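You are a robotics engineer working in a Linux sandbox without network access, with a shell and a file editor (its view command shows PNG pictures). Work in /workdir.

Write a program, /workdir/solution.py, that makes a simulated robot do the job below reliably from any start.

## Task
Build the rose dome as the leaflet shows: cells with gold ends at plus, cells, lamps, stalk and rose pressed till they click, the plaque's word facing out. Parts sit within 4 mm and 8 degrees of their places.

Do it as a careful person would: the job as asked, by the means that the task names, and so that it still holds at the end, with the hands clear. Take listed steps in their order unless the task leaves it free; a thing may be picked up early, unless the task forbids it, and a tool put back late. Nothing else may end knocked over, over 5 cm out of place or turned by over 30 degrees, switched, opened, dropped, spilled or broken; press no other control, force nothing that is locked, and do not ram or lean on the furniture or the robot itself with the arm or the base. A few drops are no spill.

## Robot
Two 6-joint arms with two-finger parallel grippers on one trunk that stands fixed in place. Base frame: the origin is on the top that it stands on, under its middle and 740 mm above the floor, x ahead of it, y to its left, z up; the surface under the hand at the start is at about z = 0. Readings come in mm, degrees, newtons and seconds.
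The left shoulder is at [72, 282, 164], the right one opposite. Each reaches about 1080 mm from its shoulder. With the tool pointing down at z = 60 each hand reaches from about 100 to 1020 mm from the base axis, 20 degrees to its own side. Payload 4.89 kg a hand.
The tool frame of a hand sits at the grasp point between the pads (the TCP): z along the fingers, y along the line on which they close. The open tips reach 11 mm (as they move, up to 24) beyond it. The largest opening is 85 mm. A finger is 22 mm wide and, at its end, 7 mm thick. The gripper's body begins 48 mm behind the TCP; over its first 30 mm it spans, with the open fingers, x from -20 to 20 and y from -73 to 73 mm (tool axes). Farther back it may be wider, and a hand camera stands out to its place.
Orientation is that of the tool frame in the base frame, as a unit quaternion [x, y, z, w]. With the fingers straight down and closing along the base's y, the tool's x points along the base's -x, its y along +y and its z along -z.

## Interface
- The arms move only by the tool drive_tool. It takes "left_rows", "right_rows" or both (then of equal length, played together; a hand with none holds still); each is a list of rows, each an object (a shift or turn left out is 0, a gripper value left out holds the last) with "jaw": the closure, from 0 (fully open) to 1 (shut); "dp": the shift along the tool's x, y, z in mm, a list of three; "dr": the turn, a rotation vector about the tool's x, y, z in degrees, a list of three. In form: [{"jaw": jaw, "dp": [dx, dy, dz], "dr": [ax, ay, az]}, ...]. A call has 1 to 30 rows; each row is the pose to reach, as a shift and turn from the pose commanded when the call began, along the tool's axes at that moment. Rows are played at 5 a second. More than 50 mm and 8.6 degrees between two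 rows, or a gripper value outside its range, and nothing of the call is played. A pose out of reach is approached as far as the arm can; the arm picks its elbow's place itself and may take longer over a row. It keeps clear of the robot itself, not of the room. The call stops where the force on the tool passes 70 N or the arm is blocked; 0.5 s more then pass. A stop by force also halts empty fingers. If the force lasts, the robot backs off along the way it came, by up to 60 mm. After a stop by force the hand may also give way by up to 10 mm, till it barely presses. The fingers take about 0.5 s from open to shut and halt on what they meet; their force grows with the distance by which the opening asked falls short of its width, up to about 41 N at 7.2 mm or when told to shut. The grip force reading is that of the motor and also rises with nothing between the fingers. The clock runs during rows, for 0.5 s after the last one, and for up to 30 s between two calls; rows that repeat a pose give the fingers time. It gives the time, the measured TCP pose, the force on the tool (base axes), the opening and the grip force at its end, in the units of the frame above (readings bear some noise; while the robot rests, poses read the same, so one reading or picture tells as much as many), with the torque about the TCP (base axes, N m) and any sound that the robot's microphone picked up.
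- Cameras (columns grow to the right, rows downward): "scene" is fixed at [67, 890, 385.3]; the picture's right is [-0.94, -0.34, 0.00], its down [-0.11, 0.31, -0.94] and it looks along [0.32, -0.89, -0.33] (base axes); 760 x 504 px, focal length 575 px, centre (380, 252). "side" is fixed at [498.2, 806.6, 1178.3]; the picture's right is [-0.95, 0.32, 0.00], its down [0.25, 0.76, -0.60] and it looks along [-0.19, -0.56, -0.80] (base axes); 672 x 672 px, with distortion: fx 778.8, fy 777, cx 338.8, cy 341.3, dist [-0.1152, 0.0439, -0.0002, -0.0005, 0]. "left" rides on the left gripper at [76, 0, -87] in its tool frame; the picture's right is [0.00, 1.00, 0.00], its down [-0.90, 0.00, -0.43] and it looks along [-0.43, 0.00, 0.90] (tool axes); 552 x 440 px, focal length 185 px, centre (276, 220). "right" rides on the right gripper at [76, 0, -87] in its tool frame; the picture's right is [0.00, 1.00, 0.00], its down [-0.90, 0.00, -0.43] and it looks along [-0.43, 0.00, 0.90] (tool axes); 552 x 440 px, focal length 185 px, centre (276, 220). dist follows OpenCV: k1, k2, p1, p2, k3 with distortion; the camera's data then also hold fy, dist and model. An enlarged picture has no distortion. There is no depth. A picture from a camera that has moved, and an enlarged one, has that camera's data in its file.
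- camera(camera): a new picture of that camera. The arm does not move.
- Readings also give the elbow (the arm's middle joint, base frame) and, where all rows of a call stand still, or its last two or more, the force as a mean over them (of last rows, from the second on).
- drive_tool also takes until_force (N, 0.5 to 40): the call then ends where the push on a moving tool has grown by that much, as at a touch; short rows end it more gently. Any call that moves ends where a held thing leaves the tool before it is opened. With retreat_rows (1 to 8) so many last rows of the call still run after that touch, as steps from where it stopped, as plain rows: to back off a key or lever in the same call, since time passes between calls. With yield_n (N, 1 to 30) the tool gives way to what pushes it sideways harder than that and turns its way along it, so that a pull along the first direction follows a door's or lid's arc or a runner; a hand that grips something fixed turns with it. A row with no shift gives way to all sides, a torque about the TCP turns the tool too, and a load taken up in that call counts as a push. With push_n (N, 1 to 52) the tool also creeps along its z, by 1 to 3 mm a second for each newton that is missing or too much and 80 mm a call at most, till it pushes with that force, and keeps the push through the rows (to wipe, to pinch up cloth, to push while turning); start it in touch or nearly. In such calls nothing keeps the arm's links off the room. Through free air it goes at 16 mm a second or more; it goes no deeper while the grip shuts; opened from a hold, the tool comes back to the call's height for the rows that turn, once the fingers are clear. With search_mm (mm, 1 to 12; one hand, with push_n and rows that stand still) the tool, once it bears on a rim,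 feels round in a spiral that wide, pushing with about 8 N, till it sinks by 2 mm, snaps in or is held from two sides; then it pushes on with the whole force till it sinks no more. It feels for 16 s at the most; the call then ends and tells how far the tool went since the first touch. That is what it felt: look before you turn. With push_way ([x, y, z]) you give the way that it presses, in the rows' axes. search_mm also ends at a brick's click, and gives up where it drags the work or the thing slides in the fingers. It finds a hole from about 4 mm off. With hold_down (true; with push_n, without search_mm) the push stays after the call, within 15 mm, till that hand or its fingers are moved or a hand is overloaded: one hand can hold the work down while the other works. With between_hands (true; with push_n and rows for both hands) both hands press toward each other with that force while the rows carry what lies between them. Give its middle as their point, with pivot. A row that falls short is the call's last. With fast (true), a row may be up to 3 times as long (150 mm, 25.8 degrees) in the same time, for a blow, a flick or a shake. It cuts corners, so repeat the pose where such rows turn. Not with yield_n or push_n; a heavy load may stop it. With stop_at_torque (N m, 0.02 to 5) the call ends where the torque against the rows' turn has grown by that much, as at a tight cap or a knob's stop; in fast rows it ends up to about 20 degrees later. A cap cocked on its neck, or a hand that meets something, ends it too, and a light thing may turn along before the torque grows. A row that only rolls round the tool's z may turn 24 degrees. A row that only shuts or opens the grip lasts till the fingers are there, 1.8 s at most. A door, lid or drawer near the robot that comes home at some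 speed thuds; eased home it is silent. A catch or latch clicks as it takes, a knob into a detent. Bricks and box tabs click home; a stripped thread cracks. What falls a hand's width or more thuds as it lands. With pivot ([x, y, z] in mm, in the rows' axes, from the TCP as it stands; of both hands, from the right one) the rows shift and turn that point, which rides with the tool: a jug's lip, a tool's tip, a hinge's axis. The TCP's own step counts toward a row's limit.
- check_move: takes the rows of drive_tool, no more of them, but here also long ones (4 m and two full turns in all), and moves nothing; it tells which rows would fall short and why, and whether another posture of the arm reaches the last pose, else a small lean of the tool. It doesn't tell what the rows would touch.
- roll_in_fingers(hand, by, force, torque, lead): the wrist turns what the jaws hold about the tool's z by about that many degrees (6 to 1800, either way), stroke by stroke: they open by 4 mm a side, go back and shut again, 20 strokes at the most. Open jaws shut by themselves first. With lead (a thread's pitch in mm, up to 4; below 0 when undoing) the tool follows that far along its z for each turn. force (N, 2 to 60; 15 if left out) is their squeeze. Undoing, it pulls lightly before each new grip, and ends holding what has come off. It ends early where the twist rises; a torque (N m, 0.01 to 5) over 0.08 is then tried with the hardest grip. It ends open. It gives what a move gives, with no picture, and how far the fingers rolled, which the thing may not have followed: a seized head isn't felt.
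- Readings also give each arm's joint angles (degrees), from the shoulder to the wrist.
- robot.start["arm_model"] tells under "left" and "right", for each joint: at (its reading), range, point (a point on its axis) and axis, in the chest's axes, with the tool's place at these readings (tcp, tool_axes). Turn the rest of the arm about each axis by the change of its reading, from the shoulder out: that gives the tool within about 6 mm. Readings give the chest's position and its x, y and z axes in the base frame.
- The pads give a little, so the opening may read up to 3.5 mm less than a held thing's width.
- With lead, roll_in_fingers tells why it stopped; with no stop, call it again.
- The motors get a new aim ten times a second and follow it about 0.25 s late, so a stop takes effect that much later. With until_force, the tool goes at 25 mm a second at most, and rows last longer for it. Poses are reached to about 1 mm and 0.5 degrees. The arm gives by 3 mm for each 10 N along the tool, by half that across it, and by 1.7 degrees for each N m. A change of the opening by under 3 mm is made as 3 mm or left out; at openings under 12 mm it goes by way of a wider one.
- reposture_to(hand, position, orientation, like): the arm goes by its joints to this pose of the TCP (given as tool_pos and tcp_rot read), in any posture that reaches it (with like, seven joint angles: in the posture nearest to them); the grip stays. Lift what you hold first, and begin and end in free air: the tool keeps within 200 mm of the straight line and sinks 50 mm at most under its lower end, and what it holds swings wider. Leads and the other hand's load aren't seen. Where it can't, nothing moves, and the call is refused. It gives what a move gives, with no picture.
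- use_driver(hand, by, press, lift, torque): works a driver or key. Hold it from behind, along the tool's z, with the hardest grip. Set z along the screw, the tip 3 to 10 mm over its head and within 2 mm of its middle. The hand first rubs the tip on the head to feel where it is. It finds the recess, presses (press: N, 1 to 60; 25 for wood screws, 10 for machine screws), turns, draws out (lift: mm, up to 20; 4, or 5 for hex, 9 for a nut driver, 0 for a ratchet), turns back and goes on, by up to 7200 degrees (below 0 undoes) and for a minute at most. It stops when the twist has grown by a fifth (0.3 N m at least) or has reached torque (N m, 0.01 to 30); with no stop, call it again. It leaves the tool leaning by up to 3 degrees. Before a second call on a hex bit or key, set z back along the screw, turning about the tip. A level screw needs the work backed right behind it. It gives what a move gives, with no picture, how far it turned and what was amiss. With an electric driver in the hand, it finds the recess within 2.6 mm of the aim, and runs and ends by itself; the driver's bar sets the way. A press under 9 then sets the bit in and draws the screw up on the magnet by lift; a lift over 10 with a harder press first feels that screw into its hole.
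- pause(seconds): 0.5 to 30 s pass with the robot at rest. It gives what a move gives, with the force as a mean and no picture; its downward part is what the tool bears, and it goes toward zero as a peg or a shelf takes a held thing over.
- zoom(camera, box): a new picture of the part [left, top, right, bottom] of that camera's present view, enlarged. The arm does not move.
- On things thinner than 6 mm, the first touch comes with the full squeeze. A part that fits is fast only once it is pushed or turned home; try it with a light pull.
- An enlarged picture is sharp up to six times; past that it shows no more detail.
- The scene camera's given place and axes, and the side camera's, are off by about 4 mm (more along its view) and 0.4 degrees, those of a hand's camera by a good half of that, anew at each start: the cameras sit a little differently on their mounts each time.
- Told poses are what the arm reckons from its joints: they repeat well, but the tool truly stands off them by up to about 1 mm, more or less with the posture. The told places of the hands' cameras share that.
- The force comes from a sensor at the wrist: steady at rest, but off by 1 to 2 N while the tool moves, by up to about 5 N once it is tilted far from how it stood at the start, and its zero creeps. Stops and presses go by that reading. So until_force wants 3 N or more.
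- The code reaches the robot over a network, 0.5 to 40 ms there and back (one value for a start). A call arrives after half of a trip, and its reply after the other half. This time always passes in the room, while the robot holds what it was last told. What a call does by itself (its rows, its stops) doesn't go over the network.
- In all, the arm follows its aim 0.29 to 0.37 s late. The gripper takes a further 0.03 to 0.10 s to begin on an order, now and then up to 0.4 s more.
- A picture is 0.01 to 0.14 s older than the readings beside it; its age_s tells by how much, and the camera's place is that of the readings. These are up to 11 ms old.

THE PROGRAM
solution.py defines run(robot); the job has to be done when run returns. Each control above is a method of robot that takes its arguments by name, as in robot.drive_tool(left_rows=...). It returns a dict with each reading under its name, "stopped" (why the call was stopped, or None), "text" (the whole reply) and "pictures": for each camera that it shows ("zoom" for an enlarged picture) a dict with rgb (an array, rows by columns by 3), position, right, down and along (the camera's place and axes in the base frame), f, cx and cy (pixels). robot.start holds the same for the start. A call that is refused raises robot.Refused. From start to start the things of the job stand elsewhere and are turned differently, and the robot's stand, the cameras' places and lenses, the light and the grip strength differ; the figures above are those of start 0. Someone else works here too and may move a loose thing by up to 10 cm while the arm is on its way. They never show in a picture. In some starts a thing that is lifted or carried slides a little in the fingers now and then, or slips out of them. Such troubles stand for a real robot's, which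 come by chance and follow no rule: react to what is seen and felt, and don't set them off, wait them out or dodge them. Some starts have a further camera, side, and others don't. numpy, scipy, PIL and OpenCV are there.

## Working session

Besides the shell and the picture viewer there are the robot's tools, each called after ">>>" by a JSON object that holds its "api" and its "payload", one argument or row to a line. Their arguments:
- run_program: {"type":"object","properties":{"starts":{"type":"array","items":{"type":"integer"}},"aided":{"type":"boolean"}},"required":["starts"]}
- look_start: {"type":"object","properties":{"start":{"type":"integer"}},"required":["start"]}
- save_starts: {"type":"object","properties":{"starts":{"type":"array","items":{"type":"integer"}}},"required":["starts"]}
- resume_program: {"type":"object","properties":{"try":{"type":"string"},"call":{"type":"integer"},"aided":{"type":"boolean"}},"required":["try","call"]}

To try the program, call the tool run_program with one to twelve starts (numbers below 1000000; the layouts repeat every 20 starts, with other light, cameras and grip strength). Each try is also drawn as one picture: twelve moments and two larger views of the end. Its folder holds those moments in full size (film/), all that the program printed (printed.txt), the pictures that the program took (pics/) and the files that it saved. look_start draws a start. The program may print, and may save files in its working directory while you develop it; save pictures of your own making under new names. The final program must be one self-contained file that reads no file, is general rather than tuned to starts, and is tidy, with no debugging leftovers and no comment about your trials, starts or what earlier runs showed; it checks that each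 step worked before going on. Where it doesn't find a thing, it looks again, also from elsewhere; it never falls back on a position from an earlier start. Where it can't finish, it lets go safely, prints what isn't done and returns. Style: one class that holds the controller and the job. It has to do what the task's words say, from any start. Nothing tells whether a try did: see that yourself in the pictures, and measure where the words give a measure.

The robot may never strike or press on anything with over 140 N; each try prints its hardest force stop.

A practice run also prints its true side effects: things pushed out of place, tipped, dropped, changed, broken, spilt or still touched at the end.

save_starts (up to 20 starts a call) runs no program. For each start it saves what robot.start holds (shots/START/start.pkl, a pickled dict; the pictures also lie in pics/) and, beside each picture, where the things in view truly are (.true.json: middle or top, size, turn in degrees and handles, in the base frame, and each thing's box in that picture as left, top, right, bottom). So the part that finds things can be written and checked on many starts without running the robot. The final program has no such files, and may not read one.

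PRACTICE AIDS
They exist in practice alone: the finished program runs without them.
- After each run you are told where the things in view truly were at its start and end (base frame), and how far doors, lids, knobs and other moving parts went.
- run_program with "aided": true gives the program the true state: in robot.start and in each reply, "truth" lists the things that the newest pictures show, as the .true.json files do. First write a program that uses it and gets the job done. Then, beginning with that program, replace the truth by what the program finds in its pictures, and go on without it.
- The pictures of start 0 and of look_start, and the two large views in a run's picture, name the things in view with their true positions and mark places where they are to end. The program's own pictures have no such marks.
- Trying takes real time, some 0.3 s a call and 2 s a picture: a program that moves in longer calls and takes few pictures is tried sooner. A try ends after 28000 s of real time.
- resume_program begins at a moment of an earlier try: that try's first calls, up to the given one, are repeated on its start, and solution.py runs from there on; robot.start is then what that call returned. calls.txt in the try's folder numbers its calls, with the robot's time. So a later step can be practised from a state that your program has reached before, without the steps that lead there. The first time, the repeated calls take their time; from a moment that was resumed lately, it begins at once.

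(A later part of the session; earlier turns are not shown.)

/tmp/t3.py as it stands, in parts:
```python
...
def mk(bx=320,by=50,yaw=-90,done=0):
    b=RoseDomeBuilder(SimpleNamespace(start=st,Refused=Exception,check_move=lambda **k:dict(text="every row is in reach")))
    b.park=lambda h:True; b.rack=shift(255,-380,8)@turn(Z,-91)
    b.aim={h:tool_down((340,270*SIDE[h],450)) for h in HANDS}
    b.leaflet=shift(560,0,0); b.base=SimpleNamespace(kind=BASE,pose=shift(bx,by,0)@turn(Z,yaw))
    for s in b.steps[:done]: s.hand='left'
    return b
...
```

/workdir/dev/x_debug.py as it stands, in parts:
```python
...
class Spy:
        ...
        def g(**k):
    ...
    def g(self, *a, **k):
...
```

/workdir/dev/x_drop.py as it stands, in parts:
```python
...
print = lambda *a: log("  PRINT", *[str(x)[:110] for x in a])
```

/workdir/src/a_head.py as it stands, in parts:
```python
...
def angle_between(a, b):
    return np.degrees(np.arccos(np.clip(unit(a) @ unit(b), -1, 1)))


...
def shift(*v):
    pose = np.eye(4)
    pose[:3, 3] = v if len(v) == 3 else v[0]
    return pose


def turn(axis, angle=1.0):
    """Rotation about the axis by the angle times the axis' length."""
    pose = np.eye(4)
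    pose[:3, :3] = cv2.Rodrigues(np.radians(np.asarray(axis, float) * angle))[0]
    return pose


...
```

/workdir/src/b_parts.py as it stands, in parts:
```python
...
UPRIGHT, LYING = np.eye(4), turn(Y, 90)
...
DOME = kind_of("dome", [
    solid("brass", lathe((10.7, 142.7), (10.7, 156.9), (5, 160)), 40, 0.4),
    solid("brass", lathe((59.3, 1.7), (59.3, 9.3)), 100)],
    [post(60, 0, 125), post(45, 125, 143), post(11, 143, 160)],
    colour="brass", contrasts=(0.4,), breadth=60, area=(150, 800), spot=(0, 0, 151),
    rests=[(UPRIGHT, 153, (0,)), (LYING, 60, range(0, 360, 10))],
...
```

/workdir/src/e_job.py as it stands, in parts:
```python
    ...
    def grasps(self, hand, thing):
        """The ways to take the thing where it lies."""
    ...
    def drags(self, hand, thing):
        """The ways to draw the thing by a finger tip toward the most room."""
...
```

>>> {"api": "run_program", "payload": {
  "starts": [131,132,133],
  "aided": true
}}

```text
start 131: the program ran to its end; ended at 309 s after 208 calls; force stops 0; side effects: none; picture: runs/051_start131/film.png
truly, at the start (base frame, mm): dome base middle [402.0, 34.0, 15.0], turned 92.0 degrees; moss deck middle [438.0, 277.0, 17.0], turned 120.0 degrees; rose leaf collar middle [329.0, -366.0, 10.0], turned 136.0 degrees; brass plaque middle [232.0, -282.0, 22.0], turned -86.0 degrees; clear dome middle [415.0, -173.0, 88.0], turned 150.0 degrees; battery cell middle [246.0, 403.0, 15.0], turned -89.0 degrees; battery cell middle [247.0, 313.0, 15.0], turned -89.0 degrees; lamp plug middle [343.0, 473.0, 15.0], turned 34.0 degrees; lamp plug middle [491.0, 411.0, 15.0], turned 24.0 degrees; rose stalk middle [305.0, -162.0, 48.0], turned -86.0 degrees; velvet rose head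 middle [199.0, -188.0, 35.0], turned 138.0 degrees; rose dome leaflet middle [628.0, 47.0, 133.0], turned -91.0 degrees; rose dome parts board middle [355.0, 360.0, 10.0], turned -89.0 degrees; rose dome trimmings board middle [335.0, -235.0, 11.0], turned -86.0 degrees
truly, at the end (base frame, mm): dome base middle [402.0, 35.0, 15.0], turned 92.0 degrees; moss deck middle [438.0, 277.0, 17.0], turned 120.0 degrees; rose leaf collar middle [329.0, -366.0, 10.0], turned 136.0 degrees; brass plaque middle [232.0, -282.0, 22.0], turned -86.0 degrees; clear dome middle [389.0, 35.0, 104.0], turned 167.0 degrees; battery cell middle [246.0, 403.0, 15.0], turned -89.0 degrees; battery cell middle [247.0, 313.0, 15.0], turned -89.0 degrees; lamp plug middle [343.0, 473.0, 15.0], turned 34.0 degrees; lamp plug middle [491.0, 411.0, 15.0], turned 24.0 degrees; rose stalk middle [299.0, -170.0, 50.0], turned -74.0 degrees; velvet rose head middle [199.0, -188.0, 35.0], turned 138.0 degrees

start 132: the program ran to its end; ended at 690 s after 538 calls; force stops 0; side effects: none; picture: runs/051_start132/film.png
truly, at the start (base frame, mm): dome base middle [303.0, 7.0, 15.0], turned 72.0 degrees; moss deck middle [382.0, 360.0, 17.0], turned 80.0 degrees; rose leaf collar middle [324.0, -388.0, 17.0], turned 56.0 degrees; brass plaque middle [252.0, -332.0, 22.0], turned -80.0 degrees; clear dome middle [433.0, -228.0, 88.0], turned -4.0 degrees; battery cell middle [204.0, 313.0, 15.0], turned -83.0 degrees; battery cell middle [215.0, 224.0, 15.0], turned -83.0 degrees; lamp plug middle [422.0, 160.0, 7.0], turned 102.0 degrees; lamp plug middle [381.0, 209.0, 15.0], turned 36.0 degrees; rose stalk middle [311.0, -205.0, 48.0], turned -80.0 degrees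; velvet rose head middle [237.0, -196.0, 35.0], turned -74.0 degrees; rose dome leaflet middle [636.0, -11.0, 133.0], turned -91.0 degrees; rose dome trimmings board middle [348.0, -275.0, 11.0], turned -80.0 degrees; rose dome parts board middle [318.0, 281.0, 10.0], turned -83.0 degrees
truly, at the end (base frame, mm): dome base middle [303.0, 7.0, 15.0], turned 72.0 degrees; moss deck middle [382.0, 360.0, 17.0], turned 80.0 degrees; rose leaf collar middle [322.0, -387.0, 17.0], turned 59.0 degrees; brass plaque middle [252.0, -332.0, 22.0], turned -80.0 degrees; clear dome middle [479.0, -698.0, 58.0], turned 98.0 degrees; battery cell middle [204.0, 313.0, 15.0], turned -83.0 degrees; battery cell middle [215.0, 224.0, 15.0], turned -83.0 degrees; lamp plug middle [422.0, 160.0, 7.0], turned 102.0 degrees; lamp plug middle [381.0, 209.0, 15.0], turned 36.0 degrees; rose stalk middle [311.0, -205.0, 48.0], turned -80.0 degrees; velvet rose head middle [237.0, -196.0, 35.0], turned -74.0 degrees

start 133: the program ran to its end; ended at 852 s after 681 calls; force stops 0; side effects: none; picture: runs/051_start133/film.png
truly, at the start (base frame, mm): dome base middle [280.0, 36.0, 15.0], turned 120.0 degrees; moss deck middle [456.0, 380.0, 17.0], turned 68.0 degrees; rose leaf collar middle [327.0, -395.0, 17.0], turned 127.0 degrees; brass plaque middle [262.0, -316.0, 22.0], turned -90.0 degrees; clear dome middle [443.0, -356.0, 88.0], turned 179.0 degrees; battery cell middle [251.0, 335.0, 15.0], turned -90.0 degrees; battery cell middle [251.0, 245.0, 15.0], turned -90.0 degrees; lamp plug middle [281.0, 282.0, 15.0], turned -166.0 degrees; lamp plug middle [427.0, 202.0, 15.0], turned 110.0 degrees; rose stalk middle [343.0, -201.0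, 48.0], turned -90.0 degrees; velvet rose head middle [162.0, -191.0, 27.0], turned -141.0 degrees; rose dome leaflet middle [635.0, 3.0, 133.0], turned -91.0 degrees; rose dome trimmings board middle [368.0, -276.0, 11.0], turned -90.0 degrees; rose dome parts board middle [360.0, 290.0, 10.0], turned -90.0 degrees
truly, at the end (base frame, mm): dome base middle [280.0, 36.0, 15.0], turned 120.0 degrees; moss deck middle [456.0, 380.0, 17.0], turned 68.0 degrees; rose leaf collar middle [310.0, -415.0, 9.0], turned 128.0 degrees; brass plaque middle [262.0, -316.0, 22.0], turned -90.0 degrees; clear dome middle [618.0, -717.0, 59.0], turned -60.0 degrees; battery cell middle [251.0, 335.0, 15.0], turned -90.0 degrees; battery cell middle [251.0, 245.0, 15.0], turned -90.0 degrees; lamp plug middle [281.0, 282.0, 15.0], turned -166.0 degrees; lamp plug middle [427.0, 202.0, 15.0], turned 110.0 degrees; rose stalk middle [343.0, -201.0, 48.0], turned -90.0 degrees; velvet rose head middle [162.0, -191.0, 27.0], turned -141.0 degrees
```

```bash
cd /workdir; for s in 131 132 133; do awk '/@@ DROP/{f=1} f' runs/051_start$s/log.txt | grep -E "@@|PRINT|examine|pick dome sup|set_down|drag|in_place|stopped" | grep -v -E "on purpose|!!" | sed 's/moved \[[^]]*\] \[[^]]*\]//' | cut -c1-120 | awk '/examine/{if(e++)next} !/examine/{e=0} {print}' | head -14; echo; done
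```

```text
  @@ DROP topple dome ['[-234.7  -10.1  105. ] r235 tilt 46']
  #118 examine dome sup 0.57  [341.7 -74.5  60.3] err [-1.3 -0.5  0.3] tilt 98.2/98
  #122 pick dome sup 0.4  [341.7 -72.5  60.3] err [-1.3  1.5  0.3] tilt 98.4/98
#127 t194 r153 set_down right 
  #165 examine dome sup 0.56  [ 429.6 -431.1   79.7] err [-0.4 -0.1 -0.3] tilt 0.2/0
  #185 pick dome sup 0.44  [ 429.8 -430.9   80.4] err [-0.2  0.1  0.4] tilt 0.2/0
  #206 in_place dome sup 0.8  [388.3  34.  104.4] err [-0.7 -1.   0.4] tilt 0.6/0
  @@ ok dome
  PRINT Not fitted: cell, cell, deck, lamp, lamp, stalk, collar, rose, plaque

  @@ DROP topple dome ['[-295.9 -163.7  105. ] r338 tilt 47']
  #164 examine dome sup 0.61  [ 480.2 -718.7   59.2] err [1.2 0.3 0.2] tilt 89.8/90
#212 t286 r214 drag right dome
  PRINT Trying again: the dome is not where it seemed to be
  PRINT Trying again: the dome is not where it seemed to be
  PRINT Trying again: no dome is to be seen
  PRINT Trying again: no dome is to be seen
  PRINT Trying again: no dome is to be seen
  @@ FAILED the dome could not be fitted
  @@ left dome ['[-617.6 -395.5   58. ] r733 tilt 90']
  PRINT Not fitted: cell, cell, deck, lamp, lamp, stalk, collar, rose, plaque, dome

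  @@ DROP topple dome ['[-367.4   62.6  105. ] r373 tilt 47']
  #179 examine dome sup 0.62  [ 620.1 -716.3   57.6] err [ 2.1  0.7 -1.4] tilt 89.7/90
#250 t326 r241 drag right dome
#251 t326 r243 drag left dome
  PRINT Trying again: the dome can't be taken as it lies
  #324 examine dome sup 0.6  [ 620.5 -716.5   57.4] err [ 2.5  0.5 -1.6] tilt 89.7/90
#324 t414 r309 drag right dome
#325 t414 r311 drag left dome
  PRINT Trying again: the dome can't be taken as it lies
  #394 examine dome sup 0.65  [ 620.  -716.3   57.9] err [ 2.   0.7 -1.1] tilt 89.8/90
#394 t499 r378 drag right dome
#395 t499 r380 drag left dome
  PRINT Trying again: the dome can't be taken as it lies
  #464 examine dome sup 0.61  [ 620.  -716.4   57.5] err [ 2.   0.6 -1.5] tilt 89.7/90
```

```bash
cd /workdir; grep -h "wall" runs/051_start13[23]/log.txt | grep "\->"; sed -n '/^#212/,/^#300/p' runs/051_start132/log.txt | grep -E "^    #|examine|-> dome|PRINT" | sed 's/moved \[[^]]*\] \[[^]]*\]//' | cut -c1-110 | head -10; sed -n '/#164 examine/,/^#212/p' runs/051_start132/log.txt | grep check: | cut -c1-100 | sed -E 's/row [0-9]+//; s/short by.*//' | sort | uniq -c | sort -rn | head -4
cat > /tmp/t7.py <<'EOF'
exec(open('/tmp/t3.py').read().split("if __name__")[0])
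b=mk(303,7,72,done=0);b.leaflet=shift(540,-11,0);b.wall=-775
for x,y in ((480,-717),(620,-717),(480,-690),(480,-660)):
  for yaw in (0,180):
    t=SimpleNamespace(kind=DOME,pose=shift(x,y,59)@turn(Z,yaw)@LYING@shift(0,0,-80));b.loose=[t]
    G=b.grasps('right',t);print(x,y,yaw,len(G),[(g.style,round(angle_between(g.tool[:3,2],-Z))) for g in G][:6],len(list(b.drags('right',t))))
EOF
python3 /tmp/t7.py
```

```text
  -> wall -765
  -> wall -770
    #215 r [ 409.  -719.9  121.6] F [ 0.7 -0.5  0.9] w 0.0 21.1  
    #216 r [ 409.9 -720.    91.5] F [ 0.1 -0.7  1.2] w 0.0 20.4  
    #217 r [ 409.7 -720.2   89.5] F [ 0.1 -0.6  1.3] w 0.0 21.1  
    #218 r [ 410.8 -674.6   89.6] F [ 0.2 -1.   0.2] w 0.0 21.1  
    #219 r [ 410.7 -674.5  129.6] F [ 0.5 -0.7  0. ] w 0.0 21.3  
  -> dome[ 408 -701   63]0.68 deck[383 359  14]0.97 rose[ 238 -190   37]0.90 collar[ 322 -387   15]0.91 cell[2
  PRINT Trying again: the dome is not where it seemed to be
  -> dome[ 409 -701   63]0.41 deck[383 359  14]0.97 rose[ 238 -190   37]0.92 collar[ 322 -387   15]0.90 cell[2
  -> dome[ 409 -701   63]0.41 deck[383 360  14]0.96 rose[ 238 -190   37]0.92 collar[ 322 -387   15]0.90 cell[2
  PRINT Trying again: the dome is not where it seemed to be
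480 -717 0 0 [] 23
480 -717 180 0 [] 23
620 -717 0 0 [] 6
620 -717 180 0 [] 23
480 -690 0 0 [] 34
480 -690 180 0 [] 44
480 -660 0 0 [] 46
480 -660 180 0 [] 52
```

```bash
cd /workdir; cat mk.sh; wc -l src/*.py; cat /tmp/t7.py; cat /tmp/t3.py
```

```text
#!/bin/bash
# mk.sh [debug-file ...]
cd /workdir/src; cat a_head.py b_vision.py b_parts.py c_motion.py d_look.py e_job.py z_run.py > ../solution.py; cd ..
for f in "$@"; do cat dev/$f >> solution.py; done
python3 -c "import ast;ast.parse(open('/workdir/solution.py').read())" && wc -l solution.py
  160 src/a_head.py
  269 src/b_parts.py
  270 src/b_vision.py
  223 src/c_motion.py
  214 src/d_look.py
  438 src/e_job.py
    3 src/z_run.py
 1577 total
exec(open('/tmp/t3.py').read().split("if __name__")[0])
b=mk(303,7,72,done=0);b.leaflet=shift(540,-11,0);b.wall=-775
for x,y in ((480,-717),(620,-717),(480,-690),(480,-660)):
  for yaw in (0,180):
    t=SimpleNamespace(kind=DOME,pose=shift(x,y,59)@turn(Z,yaw)@LYING@shift(0,0,-80));b.loose=[t]
    G=b.grasps('right',t);print(x,y,yaw,len(G),[(g.style,round(angle_between(g.tool[:3,2],-Z))) for g in G][:6],len(list(b.drags('right',t))))
import pickle,glob,time
exec(''.join(open('/workdir/src/'+f).read() for f in 'a_head.py b_vision.py b_parts.py c_motion.py d_look.py e_job.py'.split()))
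np.set_printoptions(precision=1,suppress=True,linewidth=200)
st=pickle.load(open(sorted(glob.glob('/workdir/shots/*/start.pkl'))[0],'rb'))
def mk(bx=320,by=50,yaw=-90,done=0):
    b=RoseDomeBuilder(SimpleNamespace(start=st,Refused=Exception,check_move=lambda **k:dict(text="every row is in reach")))
    b.park=lambda h:True; b.rack=shift(255,-380,8)@turn(Z,-91)
    b.aim={h:tool_down((340,270*SIDE[h],450)) for h in HANDS}
    b.leaflet=shift(560,0,0); b.base=SimpleNamespace(kind=BASE,pose=shift(bx,by,0)@turn(Z,yaw))
    for s in b.steps[:done]: s.hand='left'
    return b
def show(b,t,seat):
    b.loose=[t];out=[]
    for h in HANDS:
        t0=time.time();g=b.direct_grasp(h,t,seat,6);l=b.laying_grasp(h,t)
        f=lambda g: g and 'p%.1f st%d w%d op%d tilt%.0f'%(g.price,g.style,g.width,g.opening,angle_between(g.tool[:3,2],-Z))
        out.append('%s D[%s] L[%s] %.1fs'%(h[0],f(g),f(l),time.time()-t0))
    return ' | '.join(out)
if __name__=='__main__':
  for yaw in (-90,-70,-110):
    b=mk(yaw=yaw)
    for dy in (-1,0,1):
      for a in (15,-15):
        t=SimpleNamespace(kind=CELL,pose=b.base.pose@shift(0,28+dy,19.4)@turn(Y,a)@frame((0,0,0),X,-Z))
        print('cell',yaw,dy,a,show(b,t,b.steps[0].seat))
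    b=mk(yaw=yaw,done=8);seat=b.steps[8].seat
    for name,p in (('lean',shift(3,-75,25.5)@turn(X,-45)),('leanback',shift(3,-75,25.5)@turn(X,-45)@turn(Z,180)),('leanflip',shift(3,-75,25.5)@turn(X,-45)@turn(Y,180)),('flat',shift(0,-115,1)@turn(X,-90)),('flat2',shift(0,-115,1)@turn(X,90)),('flat3',shift(0,-115,1)@turn(Z,180)@turn(X,-90)),('flat4',shift(-130,-15,1)@turn(Z,90)@turn(X,-90))):
        t=SimpleNamespace(kind=PLAQUE,pose=b.base.pose@p@shift(0,0,-14))
        print('plaque',yaw,name,show(b,t,seat))
```

```bash
cd /workdir; cat src/a_head.py src/b_vision.py
```

```text
"""Builds the rose dome: cells, moss deck, lamps, stalk, leaf collar, rose, plaque and glass dome.

Lengths are in mm, angles in degrees, forces in N. A pose is a 4x4 matrix in the robot's base frame.
"""
import contextlib
import itertools
from types import SimpleNamespace

import cv2
import numpy as np
from scipy.spatial.transform import Rotation

X, Y, Z = np.eye(3)
HANDS = ("left", "right")
SIDE = {"left": 1, "right": -1}
OTHER = {"left": "right", "right": "left"}


# ---------------------------------------------------------------- geometry

def unit(v):
    v = np.asarray(v, float)
    return v / np.maximum(np.linalg.norm(v, axis=-1, keepdims=True), 1e-9)


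def length(v):
    return np.linalg.norm(v, axis=-1)


def heading(angle):
    return np.array([np.cos(np.radians(angle)), np.sin(np.radians(angle)), 0.0])


def bearing(v):
    return np.degrees(np.arctan2(v[1], v[0]))


def angle_between(a, b):
    return np.degrees(np.arccos(np.clip(unit(a) @ unit(b), -1, 1)))


def wrap(angle, period=360):
    return (angle + period / 2) % period - period / 2


def shift(*v):
    pose = np.eye(4)
    pose[:3, 3] = v if len(v) == 3 else v[0]
    return pose


def turn(axis, angle=1.0):
    """Rotation about the axis by the angle times the axis' length."""
    pose = np.eye(4)
    pose[:3, :3] = cv2.Rodrigues(np.radians(np.asarray(axis, float) * angle))[0]
    return pose


def frame(origin, z, x):
    """Pose at the origin with the given z axis and its x axis as near to x as can be."""
    z = unit(z)
    y = unit(np.cross(z, x))
    pose = shift(origin)
    pose[:3, :3] = np.column_stack([np.cross(y, z), y, z])
    return pose


def inverse(pose):
    back = np.eye(4)
    back[:3, :3] = pose[:3, :3].T
    back[:3, 3] = -pose[:3, :3].T @ pose[:3, 3]
    return back


def place(pose, points=(0, 0, 0)):
    return np.asarray(points, float) @ pose[:3, :3].T + pose[:3, 3]


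def twist(pose):
    """Shift and rotation vector of a pose."""
    return pose[:3, 3].copy(), Rotation.from_matrix(pose[:3, :3]).as_rotvec(degrees=True)


def apart(pose, other):
    """How far two poses are apart, a degree counting as a millimetre."""
    return length(np.concatenate(twist(inverse(pose) @ other)))


def between(start, goal, step=40.0):
    """Poses along the straight line to the goal, the start left out."""
    move, spin = twist(inverse(start) @ goal)
    count = int(max(1, np.ceil(length(move) / step), np.ceil(length(spin) / 7.0)))
    return [start @ shift(move * k / count) @ turn(spin, k / count) for k in range(1, count + 1)]


def thinned(poses, count):
    return [poses[int(round(k))] for k in np.linspace(0, len(poses) - 1, min(count, len(poses)) + 1)[1:]]


def raised(pose, height):
    return shift(0, 0, height) @ pose


def drawn_back(tool, distance):
    return tool @ shift(0, 0, -distance)


def moved_spheres(pose, spheres):
    return np.column_stack([place(pose, spheres[:, :3]), spheres[:, 3]])


def lathe(*profile, at=(0, 0)):
    """Points on circles given as (radius, height)."""
    around = np.linspace(0, 2 * np.pi, 60, endpoint=False)
    return np.vstack([np.column_stack([at[0] + r * np.cos(around), at[1] + r * np.sin(around), np.full(60, z)])
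                      for r, z in profile])


def cuboid(xs, ys, zs):
    return np.array(list(itertools.product(xs, ys, zs)), float)


# ---------------------------------------------------------------- the hand

PAD, TIP, WIDEST = 11.0, 24.0, 85.0


def tool_down(point, yaw=0.0, lean=0.0):
    """Tool pose with the fingers down and the camera behind them as seen along the yaw."""
    return shift(point) @ turn(Z, yaw) @ turn(Y, 180.0 - lean)


def finger_reach(opening):
    """How far the finger tips stand beyond the TCP."""
    return np.interp(opening, [0, 9, 17, 25, 34.4, 51, 68.5, 85], [23.8, 24.2, 24.1, 23.8, 23, 20.7, 16.9, 10.8])


def finger_spheres(opening):
    """Small spheres (x, y, z, radius) that outline the fingers in the tool's frame."""
    section = [(0, 0, 0), (3.2, 0, 0), (6.4, 0, 0), (0, 6, 1), (6.4, 6, 1), (12.8, 6, 1),
               (0, 14, 1.5), (12.8, 14, 1.5), (0, 25, 1.5), (12.8, 25, 1.5), (14, 36, 6)]
    return np.array([(x, side * (opening / 2 + out), finger_reach(opening) - back, radius)
                     for x in np.linspace(-PAD, PAD, 5) for side in (1, -1) for out, back, radius in section])


def gripper_spheres(opening):
    knuckle = 41 + 11 * opening / WIDEST
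    return np.array([(0, y, -63, 22) for y in (-knuckle, -20, 20, knuckle)]
                    + [(0, -46, -86, 20), (0, 46, -86, 20), (0, 0, -105, 44), (45, 0, -100, 22), (80, 0, -98, 26),
                       (-42, -10, -97, 21), (-42, 10, -97, 21), (-42, 0, -118, 24)], float)


def finger_solids(opening):
    """Convex pieces that cover the fingers as their camera sees them."""
    half, tip, across = opening / 2, finger_reach(opening), (-PAD - 0.5, PAD + 0.5)
    pieces = [cuboid(across, (half - 0.3, half + 7), (tip + 0.4, tip - 38)),
              cuboid(across, (half, half + 13.5), (tip - 5, tip - 38)),
              np.vstack([cuboid((-14, 14), (half + 4, half + 26), (tip - 24,)), cuboid((-20, 20), (12, 75), (-55,))])]
    return [piece * (1, side, 1) for piece in pieces for side in (1, -1)]


# ---------------------------------------------------------------- pictures

def ramp(value, low, high):
    return np.clip((value - low) / (high - low), 0, 1)


# Each colour field rises by about 1 on entering that colour. u = log(R/G), v = log(G/B), b = log(brightness).
FIELDS = {
    "blue": lambda u, v, b: ramp(-u - v, -0.2, 0.55),
    "green": lambda u, v, b: ramp(0.3 * v - u, -0.08, 0.25),
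    "leaf": lambda u, v, b: FIELDS["green"](u, v, b) * (1 + ramp(v - u, 0.68, 0.88)),
    "brass": lambda u, v, b: ramp(v - np.maximum(0, u - 0.42), 0.25, 0.6) * ramp(u, -0.14, -0.06),
    "gilt": lambda u, v, b: np.maximum(FIELDS["brass"](u, v, b), ramp(v - 1.4 * abs(u), 0.03, 0.15) * ramp(u, -0.1, -0.04)),
    "red": lambda u, v, b: np.maximum(ramp(u - v, 0.35, 1.0), ramp(b - 0.4 * u, 3.3, 2.7)),
    "walnut": lambda u, v, b: 2.0 * np.clip(u - v, -0.1, 0.3) - 0.7 * b,
    "redwood": lambda u, v, b: ramp(u - v, 0.06, 0.2),
    "pine": lambda u, v, b: ramp(u + v, 0.15, 0.4),
    "white": lambda u, v, b: b - 2.0 * np.clip(u + v, 0.0, 0.5),
    "dark": lambda u, v, b: -1.3 * b,
    "light": lambda u, v, b: 1.3 * b,
}
TABLE_TINT = np.array([1.185, 1.0, 0.78])


def camera_pose(picture):
    return frame(picture["position"], picture["along"], picture["right"])


def white_balance(rgb):
    """Gains that give the wood, which fills most of an overview, its usual tint."""
    pixels = rgb[::5, ::5].reshape(-1, 3) + 1.0
    pixels = pixels[(pixels.max(1) < 245) & (pixels.sum(1) > np.percentile(pixels.sum(1), 25))]
    return TABLE_TINT / np.median(pixels / pixels[:, 1:2], axis=0)


def stitched(tiles):
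    """One picture from equally enlarged parts of one camera's view."""
    cx, cy = (max(tile[key] for tile in tiles) for key in ("cx", "cy"))
    height, width = tiles[0]["rgb"].shape[:2]
    size = (width + int(max(cx - tile["cx"] for tile in tiles)), height + int(max(cy - tile["cy"] for tile in tiles)))
    rgb = np.zeros((size[1], size[0], 3), np.uint8)
    for tile in tiles:
        offset = np.float32([[1, 0, cx - tile["cx"]], [0, 1, cy - tile["cy"]]])
        rgb = cv2.warpAffine(tile["rgb"], offset, size, rgb, cv2.INTER_LINEAR, cv2.BORDER_TRANSPARENT)
    return dict(tiles[0], rgb=rgb, cx=cx, cy=cy)


def make_view(picture, gains, camera, masks=()):
    """A picture as colour coordinates, with its camera's pose. masks: (points, is a gap) of what hides parts of it."""
    red, green, blue = np.log(cv2.GaussianBlur(picture["rgb"].astype(np.float32), (0, 0), 1.0) * np.float32(gains) + 10).T
    view = SimpleNamespace(colour=((red - green).T, (green - blue).T, ((red + green + blue) / 3).T), fields={},
                           camera=camera, f=picture["f"], centre=np.array([picture["cx"], picture["cy"]]) - 0.5,
                           free=np.ones(red.T.shape, np.uint8))
    for points, gap in masks:
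        cv2.fillConvexPoly(view.free, cv2.convexHull(project(view, points).astype(np.int32)), int(gap))
    return view


def field(view, colour):
    if colour not in view.fields:
        view.fields[colour] = np.ascontiguousarray(FIELDS[colour](*view.colour), np.float32)
    return view.fields[colour]


def project(view, points):
    seen = place(inverse(view.camera), points)
    return view.centre + view.f * seen[..., :2] / np.maximum(seen[..., 2:], 1.0)


def sight(view, pixels):
    flat = (np.asarray(pixels, float) - view.centre) / view.f
    return np.concatenate([flat, np.ones_like(flat[..., :1])], -1) @ view.camera[:3, :3].T


def on_level(view, pixels, height):
    way = sight(view, pixels)
    return place(view.camera) + way * (height - view.camera[2, 3]) / np.minimum(way[..., 2:], -1e-3)


def sample(image, pixels):
    pixels = np.asarray(pixels, np.float32)
    grid = pixels.reshape(-1, pixels.shape[-2], 2)
    return cv2.remap(image, grid, None, cv2.INTER_LINEAR, borderMode=cv2.BORDER_REPLICATE).reshape(pixels.shape[:-1])


def in_sight(view, pixels):
    inside = ((pixels > 2) & (pixels < np.array(view.free.shape[::-1]) - 3)).all(-1)
    return inside & (sample(view.free, pixels) > 0)


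# ---------------------------------------------------------------- fitting models to pictures

def contour(kind, pose, view):
    """Points of the model's visible outlines: (shape, point, pixel, outward normal) for each shape."""
    eye = place(inverse(pose), place(view.camera))
    hulls = []
    for shape in kind.shapes:
        pixels = project(view, place(pose, shape.points))
        order = cv2.convexHull(pixels.astype(np.float32), returnPoints=False)[:, 0]
        corners = pixels[order]
        sides = np.roll(corners, -1, 0) - corners
        hulls.append((shape.points[order], corners, sides, unit(sides[:, ::-1] * (1, -1))))
    for shape, (points, corners, sides, normals) in zip(kind.shapes, hulls):
        if shape.colour is None or (shape.flat and eye[2] < points[0, 2]):
            continue
        run = np.concatenate([[0], np.cumsum(length(sides))])
        at = (np.arange(shape.count) + 0.5) * run[-1] / shape.count
        side = np.minimum(np.searchsorted(run, at, "right") - 1, len(sides) - 1)
        share = ((at - run[side]) / np.maximum(length(sides[side]), 1e-6))[:, None]
        local = points[side] * (1 - share) + np.roll(points, -1, 0)[side] * share
        pixels = project(view, place(pose, local))
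        shown = in_sight(view, pixels)
        for other, (_, rim, _, outward) in zip(kind.shapes, hulls):
            if other is not shape and not other.flat:
                inside = (pixels @ outward.T - (rim * outward).sum(1)).max(1) < 1.5
                nearer = (eye[2] - local[:, 2]) * (other.points[:, 2].mean() - local[:, 2]) > 0
                shown &= ~(inside & (nearer | (other.colour == shape.colour and not shape.flat)))
        if shown.any():
            yield shape, place(pose, local[shown]), pixels[shown], normals[side][shown]


def falls(shape, view, lines):
    """How sharply the shape's colour ends along lines of pixels. Green before green shows by shading and richness."""
    fall = lambda profile: (profile[:, :-4] + profile[:, 1:-3] - profile[:, 3:-1] - profile[:, 4:]) / 2
    profile = shape.sign * sample(field(view, shape.colour), lines)
    if shape.colour != "green":
        return fall(profile)
    shading = 0.4 * np.tanh(2.5 * abs(fall(sample(field(view, "light"), lines))))
    richness = 0.35 * fall(sample(field(view, "leaf"), lines))
    return np.maximum(fall(profile), np.maximum(shading, richness) * np.minimum(profile[:, :-4], profile[:, 4:]))


def edges(kind, pose, view, span):
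    """Looks for the model's edges within the span. Rows: point, normal of the edge's plane, gap, weight, found."""
    rows = [np.zeros((0, 9))]
    for shape, points, pixels, normals in contour(kind, pose, view):
        size = place(inverse(view.camera), points)[:, 2] / view.f
        half = int(np.clip(span / size.mean(), 4, 18)) + 3
        step = max(1.0, span / size.mean() / 18)
        offsets = np.arange(-half, half + 1) * step
        fall = falls(shape, view, pixels[:, None] + offsets[:, None] * normals[:, None])
        best = 1 + np.argmax(fall[:, 1:-1] * np.exp(-0.5 * (offsets[3:-3] / offsets[-3]) ** 2), axis=1)
        before, peak, after = (fall[np.arange(len(best)), best + k] for k in (-1, 0, 1))
        fine = np.clip((after - before) / np.maximum(2 * (2 * peak - before - after), 1e-6), -1, 1)
        found = pixels + (offsets[2:-2][best] + fine * step)[:, None] * normals
        plane = unit(np.cross(sight(view, found + normals[:, ::-1] * (-1, 1)), sight(view, found)))
        gap = -((points - place(view.camera)) * plane).sum(1)
        strength = ramp(peak, 0.06, 0.3) * (peak >= np.maximum(before, after))
        noise = np.hypot(shape.slack, size)
        rows.append(np.column_stack([points, plane, gap, 1 / noise, strength]))
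    return np.vstack(rows)


def fit(kind, seed, views, spread, spans=(8, 5, 3, 2, 1.2), mount=None):
    """Fits the model's pose to the views. spread: how far each of the six coordinates may stray from the seed.

    With mount (the like for the camera), the cameras' common error is fitted too and the views are corrected.
    Returns the pose, the share of the outline that the pictures bear out, and the cameras' correction.
    """
    pose, correction, rows = seed, np.eye(4), np.zeros((0, 9))
    stiffness = 1 / np.square(np.concatenate([spread, mount or ()]))
    moved = np.zeros(len(stiffness))
    for span in spans:
        middle = place(pose, kind.spot)
        matches = [edges(kind, pose, view, span) for view in views]
        rows = np.vstack(matches)
        if len(rows) < 12:
            return pose, 0.0, correction
        point, plane, gap, weight, strength = rows[:, :3], rows[:, 3:6], rows[:, 6], rows[:, 7], rows[:, 8]
        slopes = np.hstack([plane, np.radians(np.cross(point - middle, plane))])
        if mount:
            slopes = np.hstack([slopes, np.vstack([
                -np.hstack([m[:, 3:6] @ v.camera[:3, :3],
                            np.radians(np.cross(m[:, :3] - place(v.camera), m[:, 3:6])) @ v.camera[:3, :3]])
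                for m, v in zip(matches, views)])])
        change = np.zeros(len(moved))
        for scale in span * np.array([0.8, 0.5, 0.3, 0.2, 0.15]):
            miss = (gap - slopes @ change) / np.hypot(scale, 1 / weight)
            trust = 0.2 * strength * weight ** 2 / (1 + miss ** 2) ** 2
            change = np.linalg.solve(slopes.T * trust @ slopes + np.diag(stiffness), slopes.T * trust @ gap - stiffness * moved)
        moved += change
        pose = shift(middle + change[:3]) @ turn(change[3:6]) @ shift(-middle) @ pose
        if mount:
            nudge = shift(change[6:9]) @ turn(change[9:])
            correction = correction @ nudge
            for view in views:
                view.camera = view.camera @ nudge
        rows[:, 6] -= slopes @ change
    return pose, float(np.mean(rows[:, 8] * np.exp(-0.125 * (rows[:, 6] * rows[:, 7]) ** 2))), correction


def blobs(kind, view):
    """Outlines of the patches that stand out in the part's colour."""
    size = view.camera[2, 3] / view.f
    box = lambda mm: np.ones((int(mm / size) | 1,) * 2, np.uint8)
    relief = cv2.morphologyEx(field(view, kind.colour), cv2.MORPH_TOPHAT, box(kind.breadth))
    for contrast in kind.contrasts:
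        mask = cv2.morphologyEx((relief > contrast).astype(np.uint8) & view.free, cv2.MORPH_CLOSE, box(kind.bridge))
        for outline in cv2.findContours(mask, cv2.RETR_LIST, cv2.CHAIN_APPROX_NONE)[0]:
            if len(outline) > 12 and cv2.contourArea(outline, oriented=True) < 0:
                yield outline


def overlap(kind, pose, view, outline):
    """How well the pieces that give the part its colour cover the outlined patch."""
    model, seen = np.zeros((2,) + view.free.shape, np.uint8)
    for index in kind.marked:
        hull = cv2.convexHull(np.round(project(view, place(pose, kind.shapes[index].points))).astype(np.int32))
        cv2.fillConvexPoly(model, hull, 1)
    cv2.drawContours(seen, [outline], 0, 1, -1)
    return np.count_nonzero(model & seen) / max(np.count_nonzero((model | seen) & view.free), 1)


def seeds(kind, view, outline, level):
    """The poses at rest in which the part could make the outlined patch."""
    moments = cv2.moments(outline)
    if moments["m00"] < 8:
        return
    pixel = np.array([moments["m10"], moments["m01"]]) / moments["m00"]
    for attitude, height, yaws in kind.rests:
        spot = on_level(view, pixel, height + level)
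        way = sight(view, pixel)
        area = moments["m00"] * (length(spot - place(view.camera)) / view.f) ** 2 / length(way) ** 3
        if kind.area[0] < area < kind.area[1]:
            flat = on_level(view, outline[:, 0], spot[2])[:, :2]
            long = bearing(np.linalg.eigh(np.cov(flat.T))[1][:, 1])
            for yaw in yaws:
                yield shift(spot) @ turn(Z, long + yaw) @ attitude @ shift(-np.array(kind.spot))


def detect(kind, views, allowed, level):
    """The things of this kind that the views show lying at about that level, the surest first."""
    found = []
    for outline in blobs(kind, views[0]):
        spread = kind.spread if len(views) > 1 else np.minimum(kind.spread, (20, 20, 3, 6, 6, 40))
        rate = lambda result: (result[1] * overlap(kind, result[0], views[0], outline) ** 0.5, result[0])
        rough = [rate(fit(kind, seed, views, spread, (12, 8, 4)))
                 for seed in seeds(kind, views[0], outline, level) if allowed(place(seed, kind.spot))]
        rough.sort(key=lambda entry: -entry[0])
        fine = [rate(fit(kind, pose, views, spread, (4, 3, 2, 1.2))) for _, pose in rough[:3]]
        found += [max(fine, key=lambda entry: entry[0])] if fine else []
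    things = []
    for score, pose in sorted(found, key=lambda entry: -entry[0]):
        if all(length(place(pose, kind.spot) - place(other.pose, kind.spot)) > 10 for other in things):
            things.append(SimpleNamespace(kind=kind, pose=pose, score=score))
    return things


def locate(panel, views, xs, ys):
    """Searches the table for a large rectangular panel that faces the robot."""
    around = np.linspace(-1, 1, 12)
    ring = np.vstack([cuboid(around, (-1, 1), (0,)), cuboid((-1, 1), around, (0,))])
    grid = cuboid(xs, ys, (0,))[:, None]
    best = (-np.inf, None)
    for yaw in range(-30, 31, 3):
        rims = [grid + place(turn(Z, yaw) @ panel.face, ring * (np.append(panel.half, 0) + rim)) for rim in (-5, 5)]
        score = np.zeros(len(grid))
        for view in views:
            inner, outer = (project(view, rim) for rim in rims)
            step = sample(field(view, panel.colour), inner) - sample(field(view, panel.colour), outer)
            score += (np.clip(step, -0.4, 0.4) * (in_sight(view, inner) & in_sight(view, outer))).sum(1)
        if score.max() > best[0]:
            best = (score.max(), shift(grid[score.argmax(), 0]) @ turn(Z, yaw))
    return best[1]


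def brightness(view, pose, points):
    return sample(field(view, "light"), project(view, place(pose, points))[None])[0]
```

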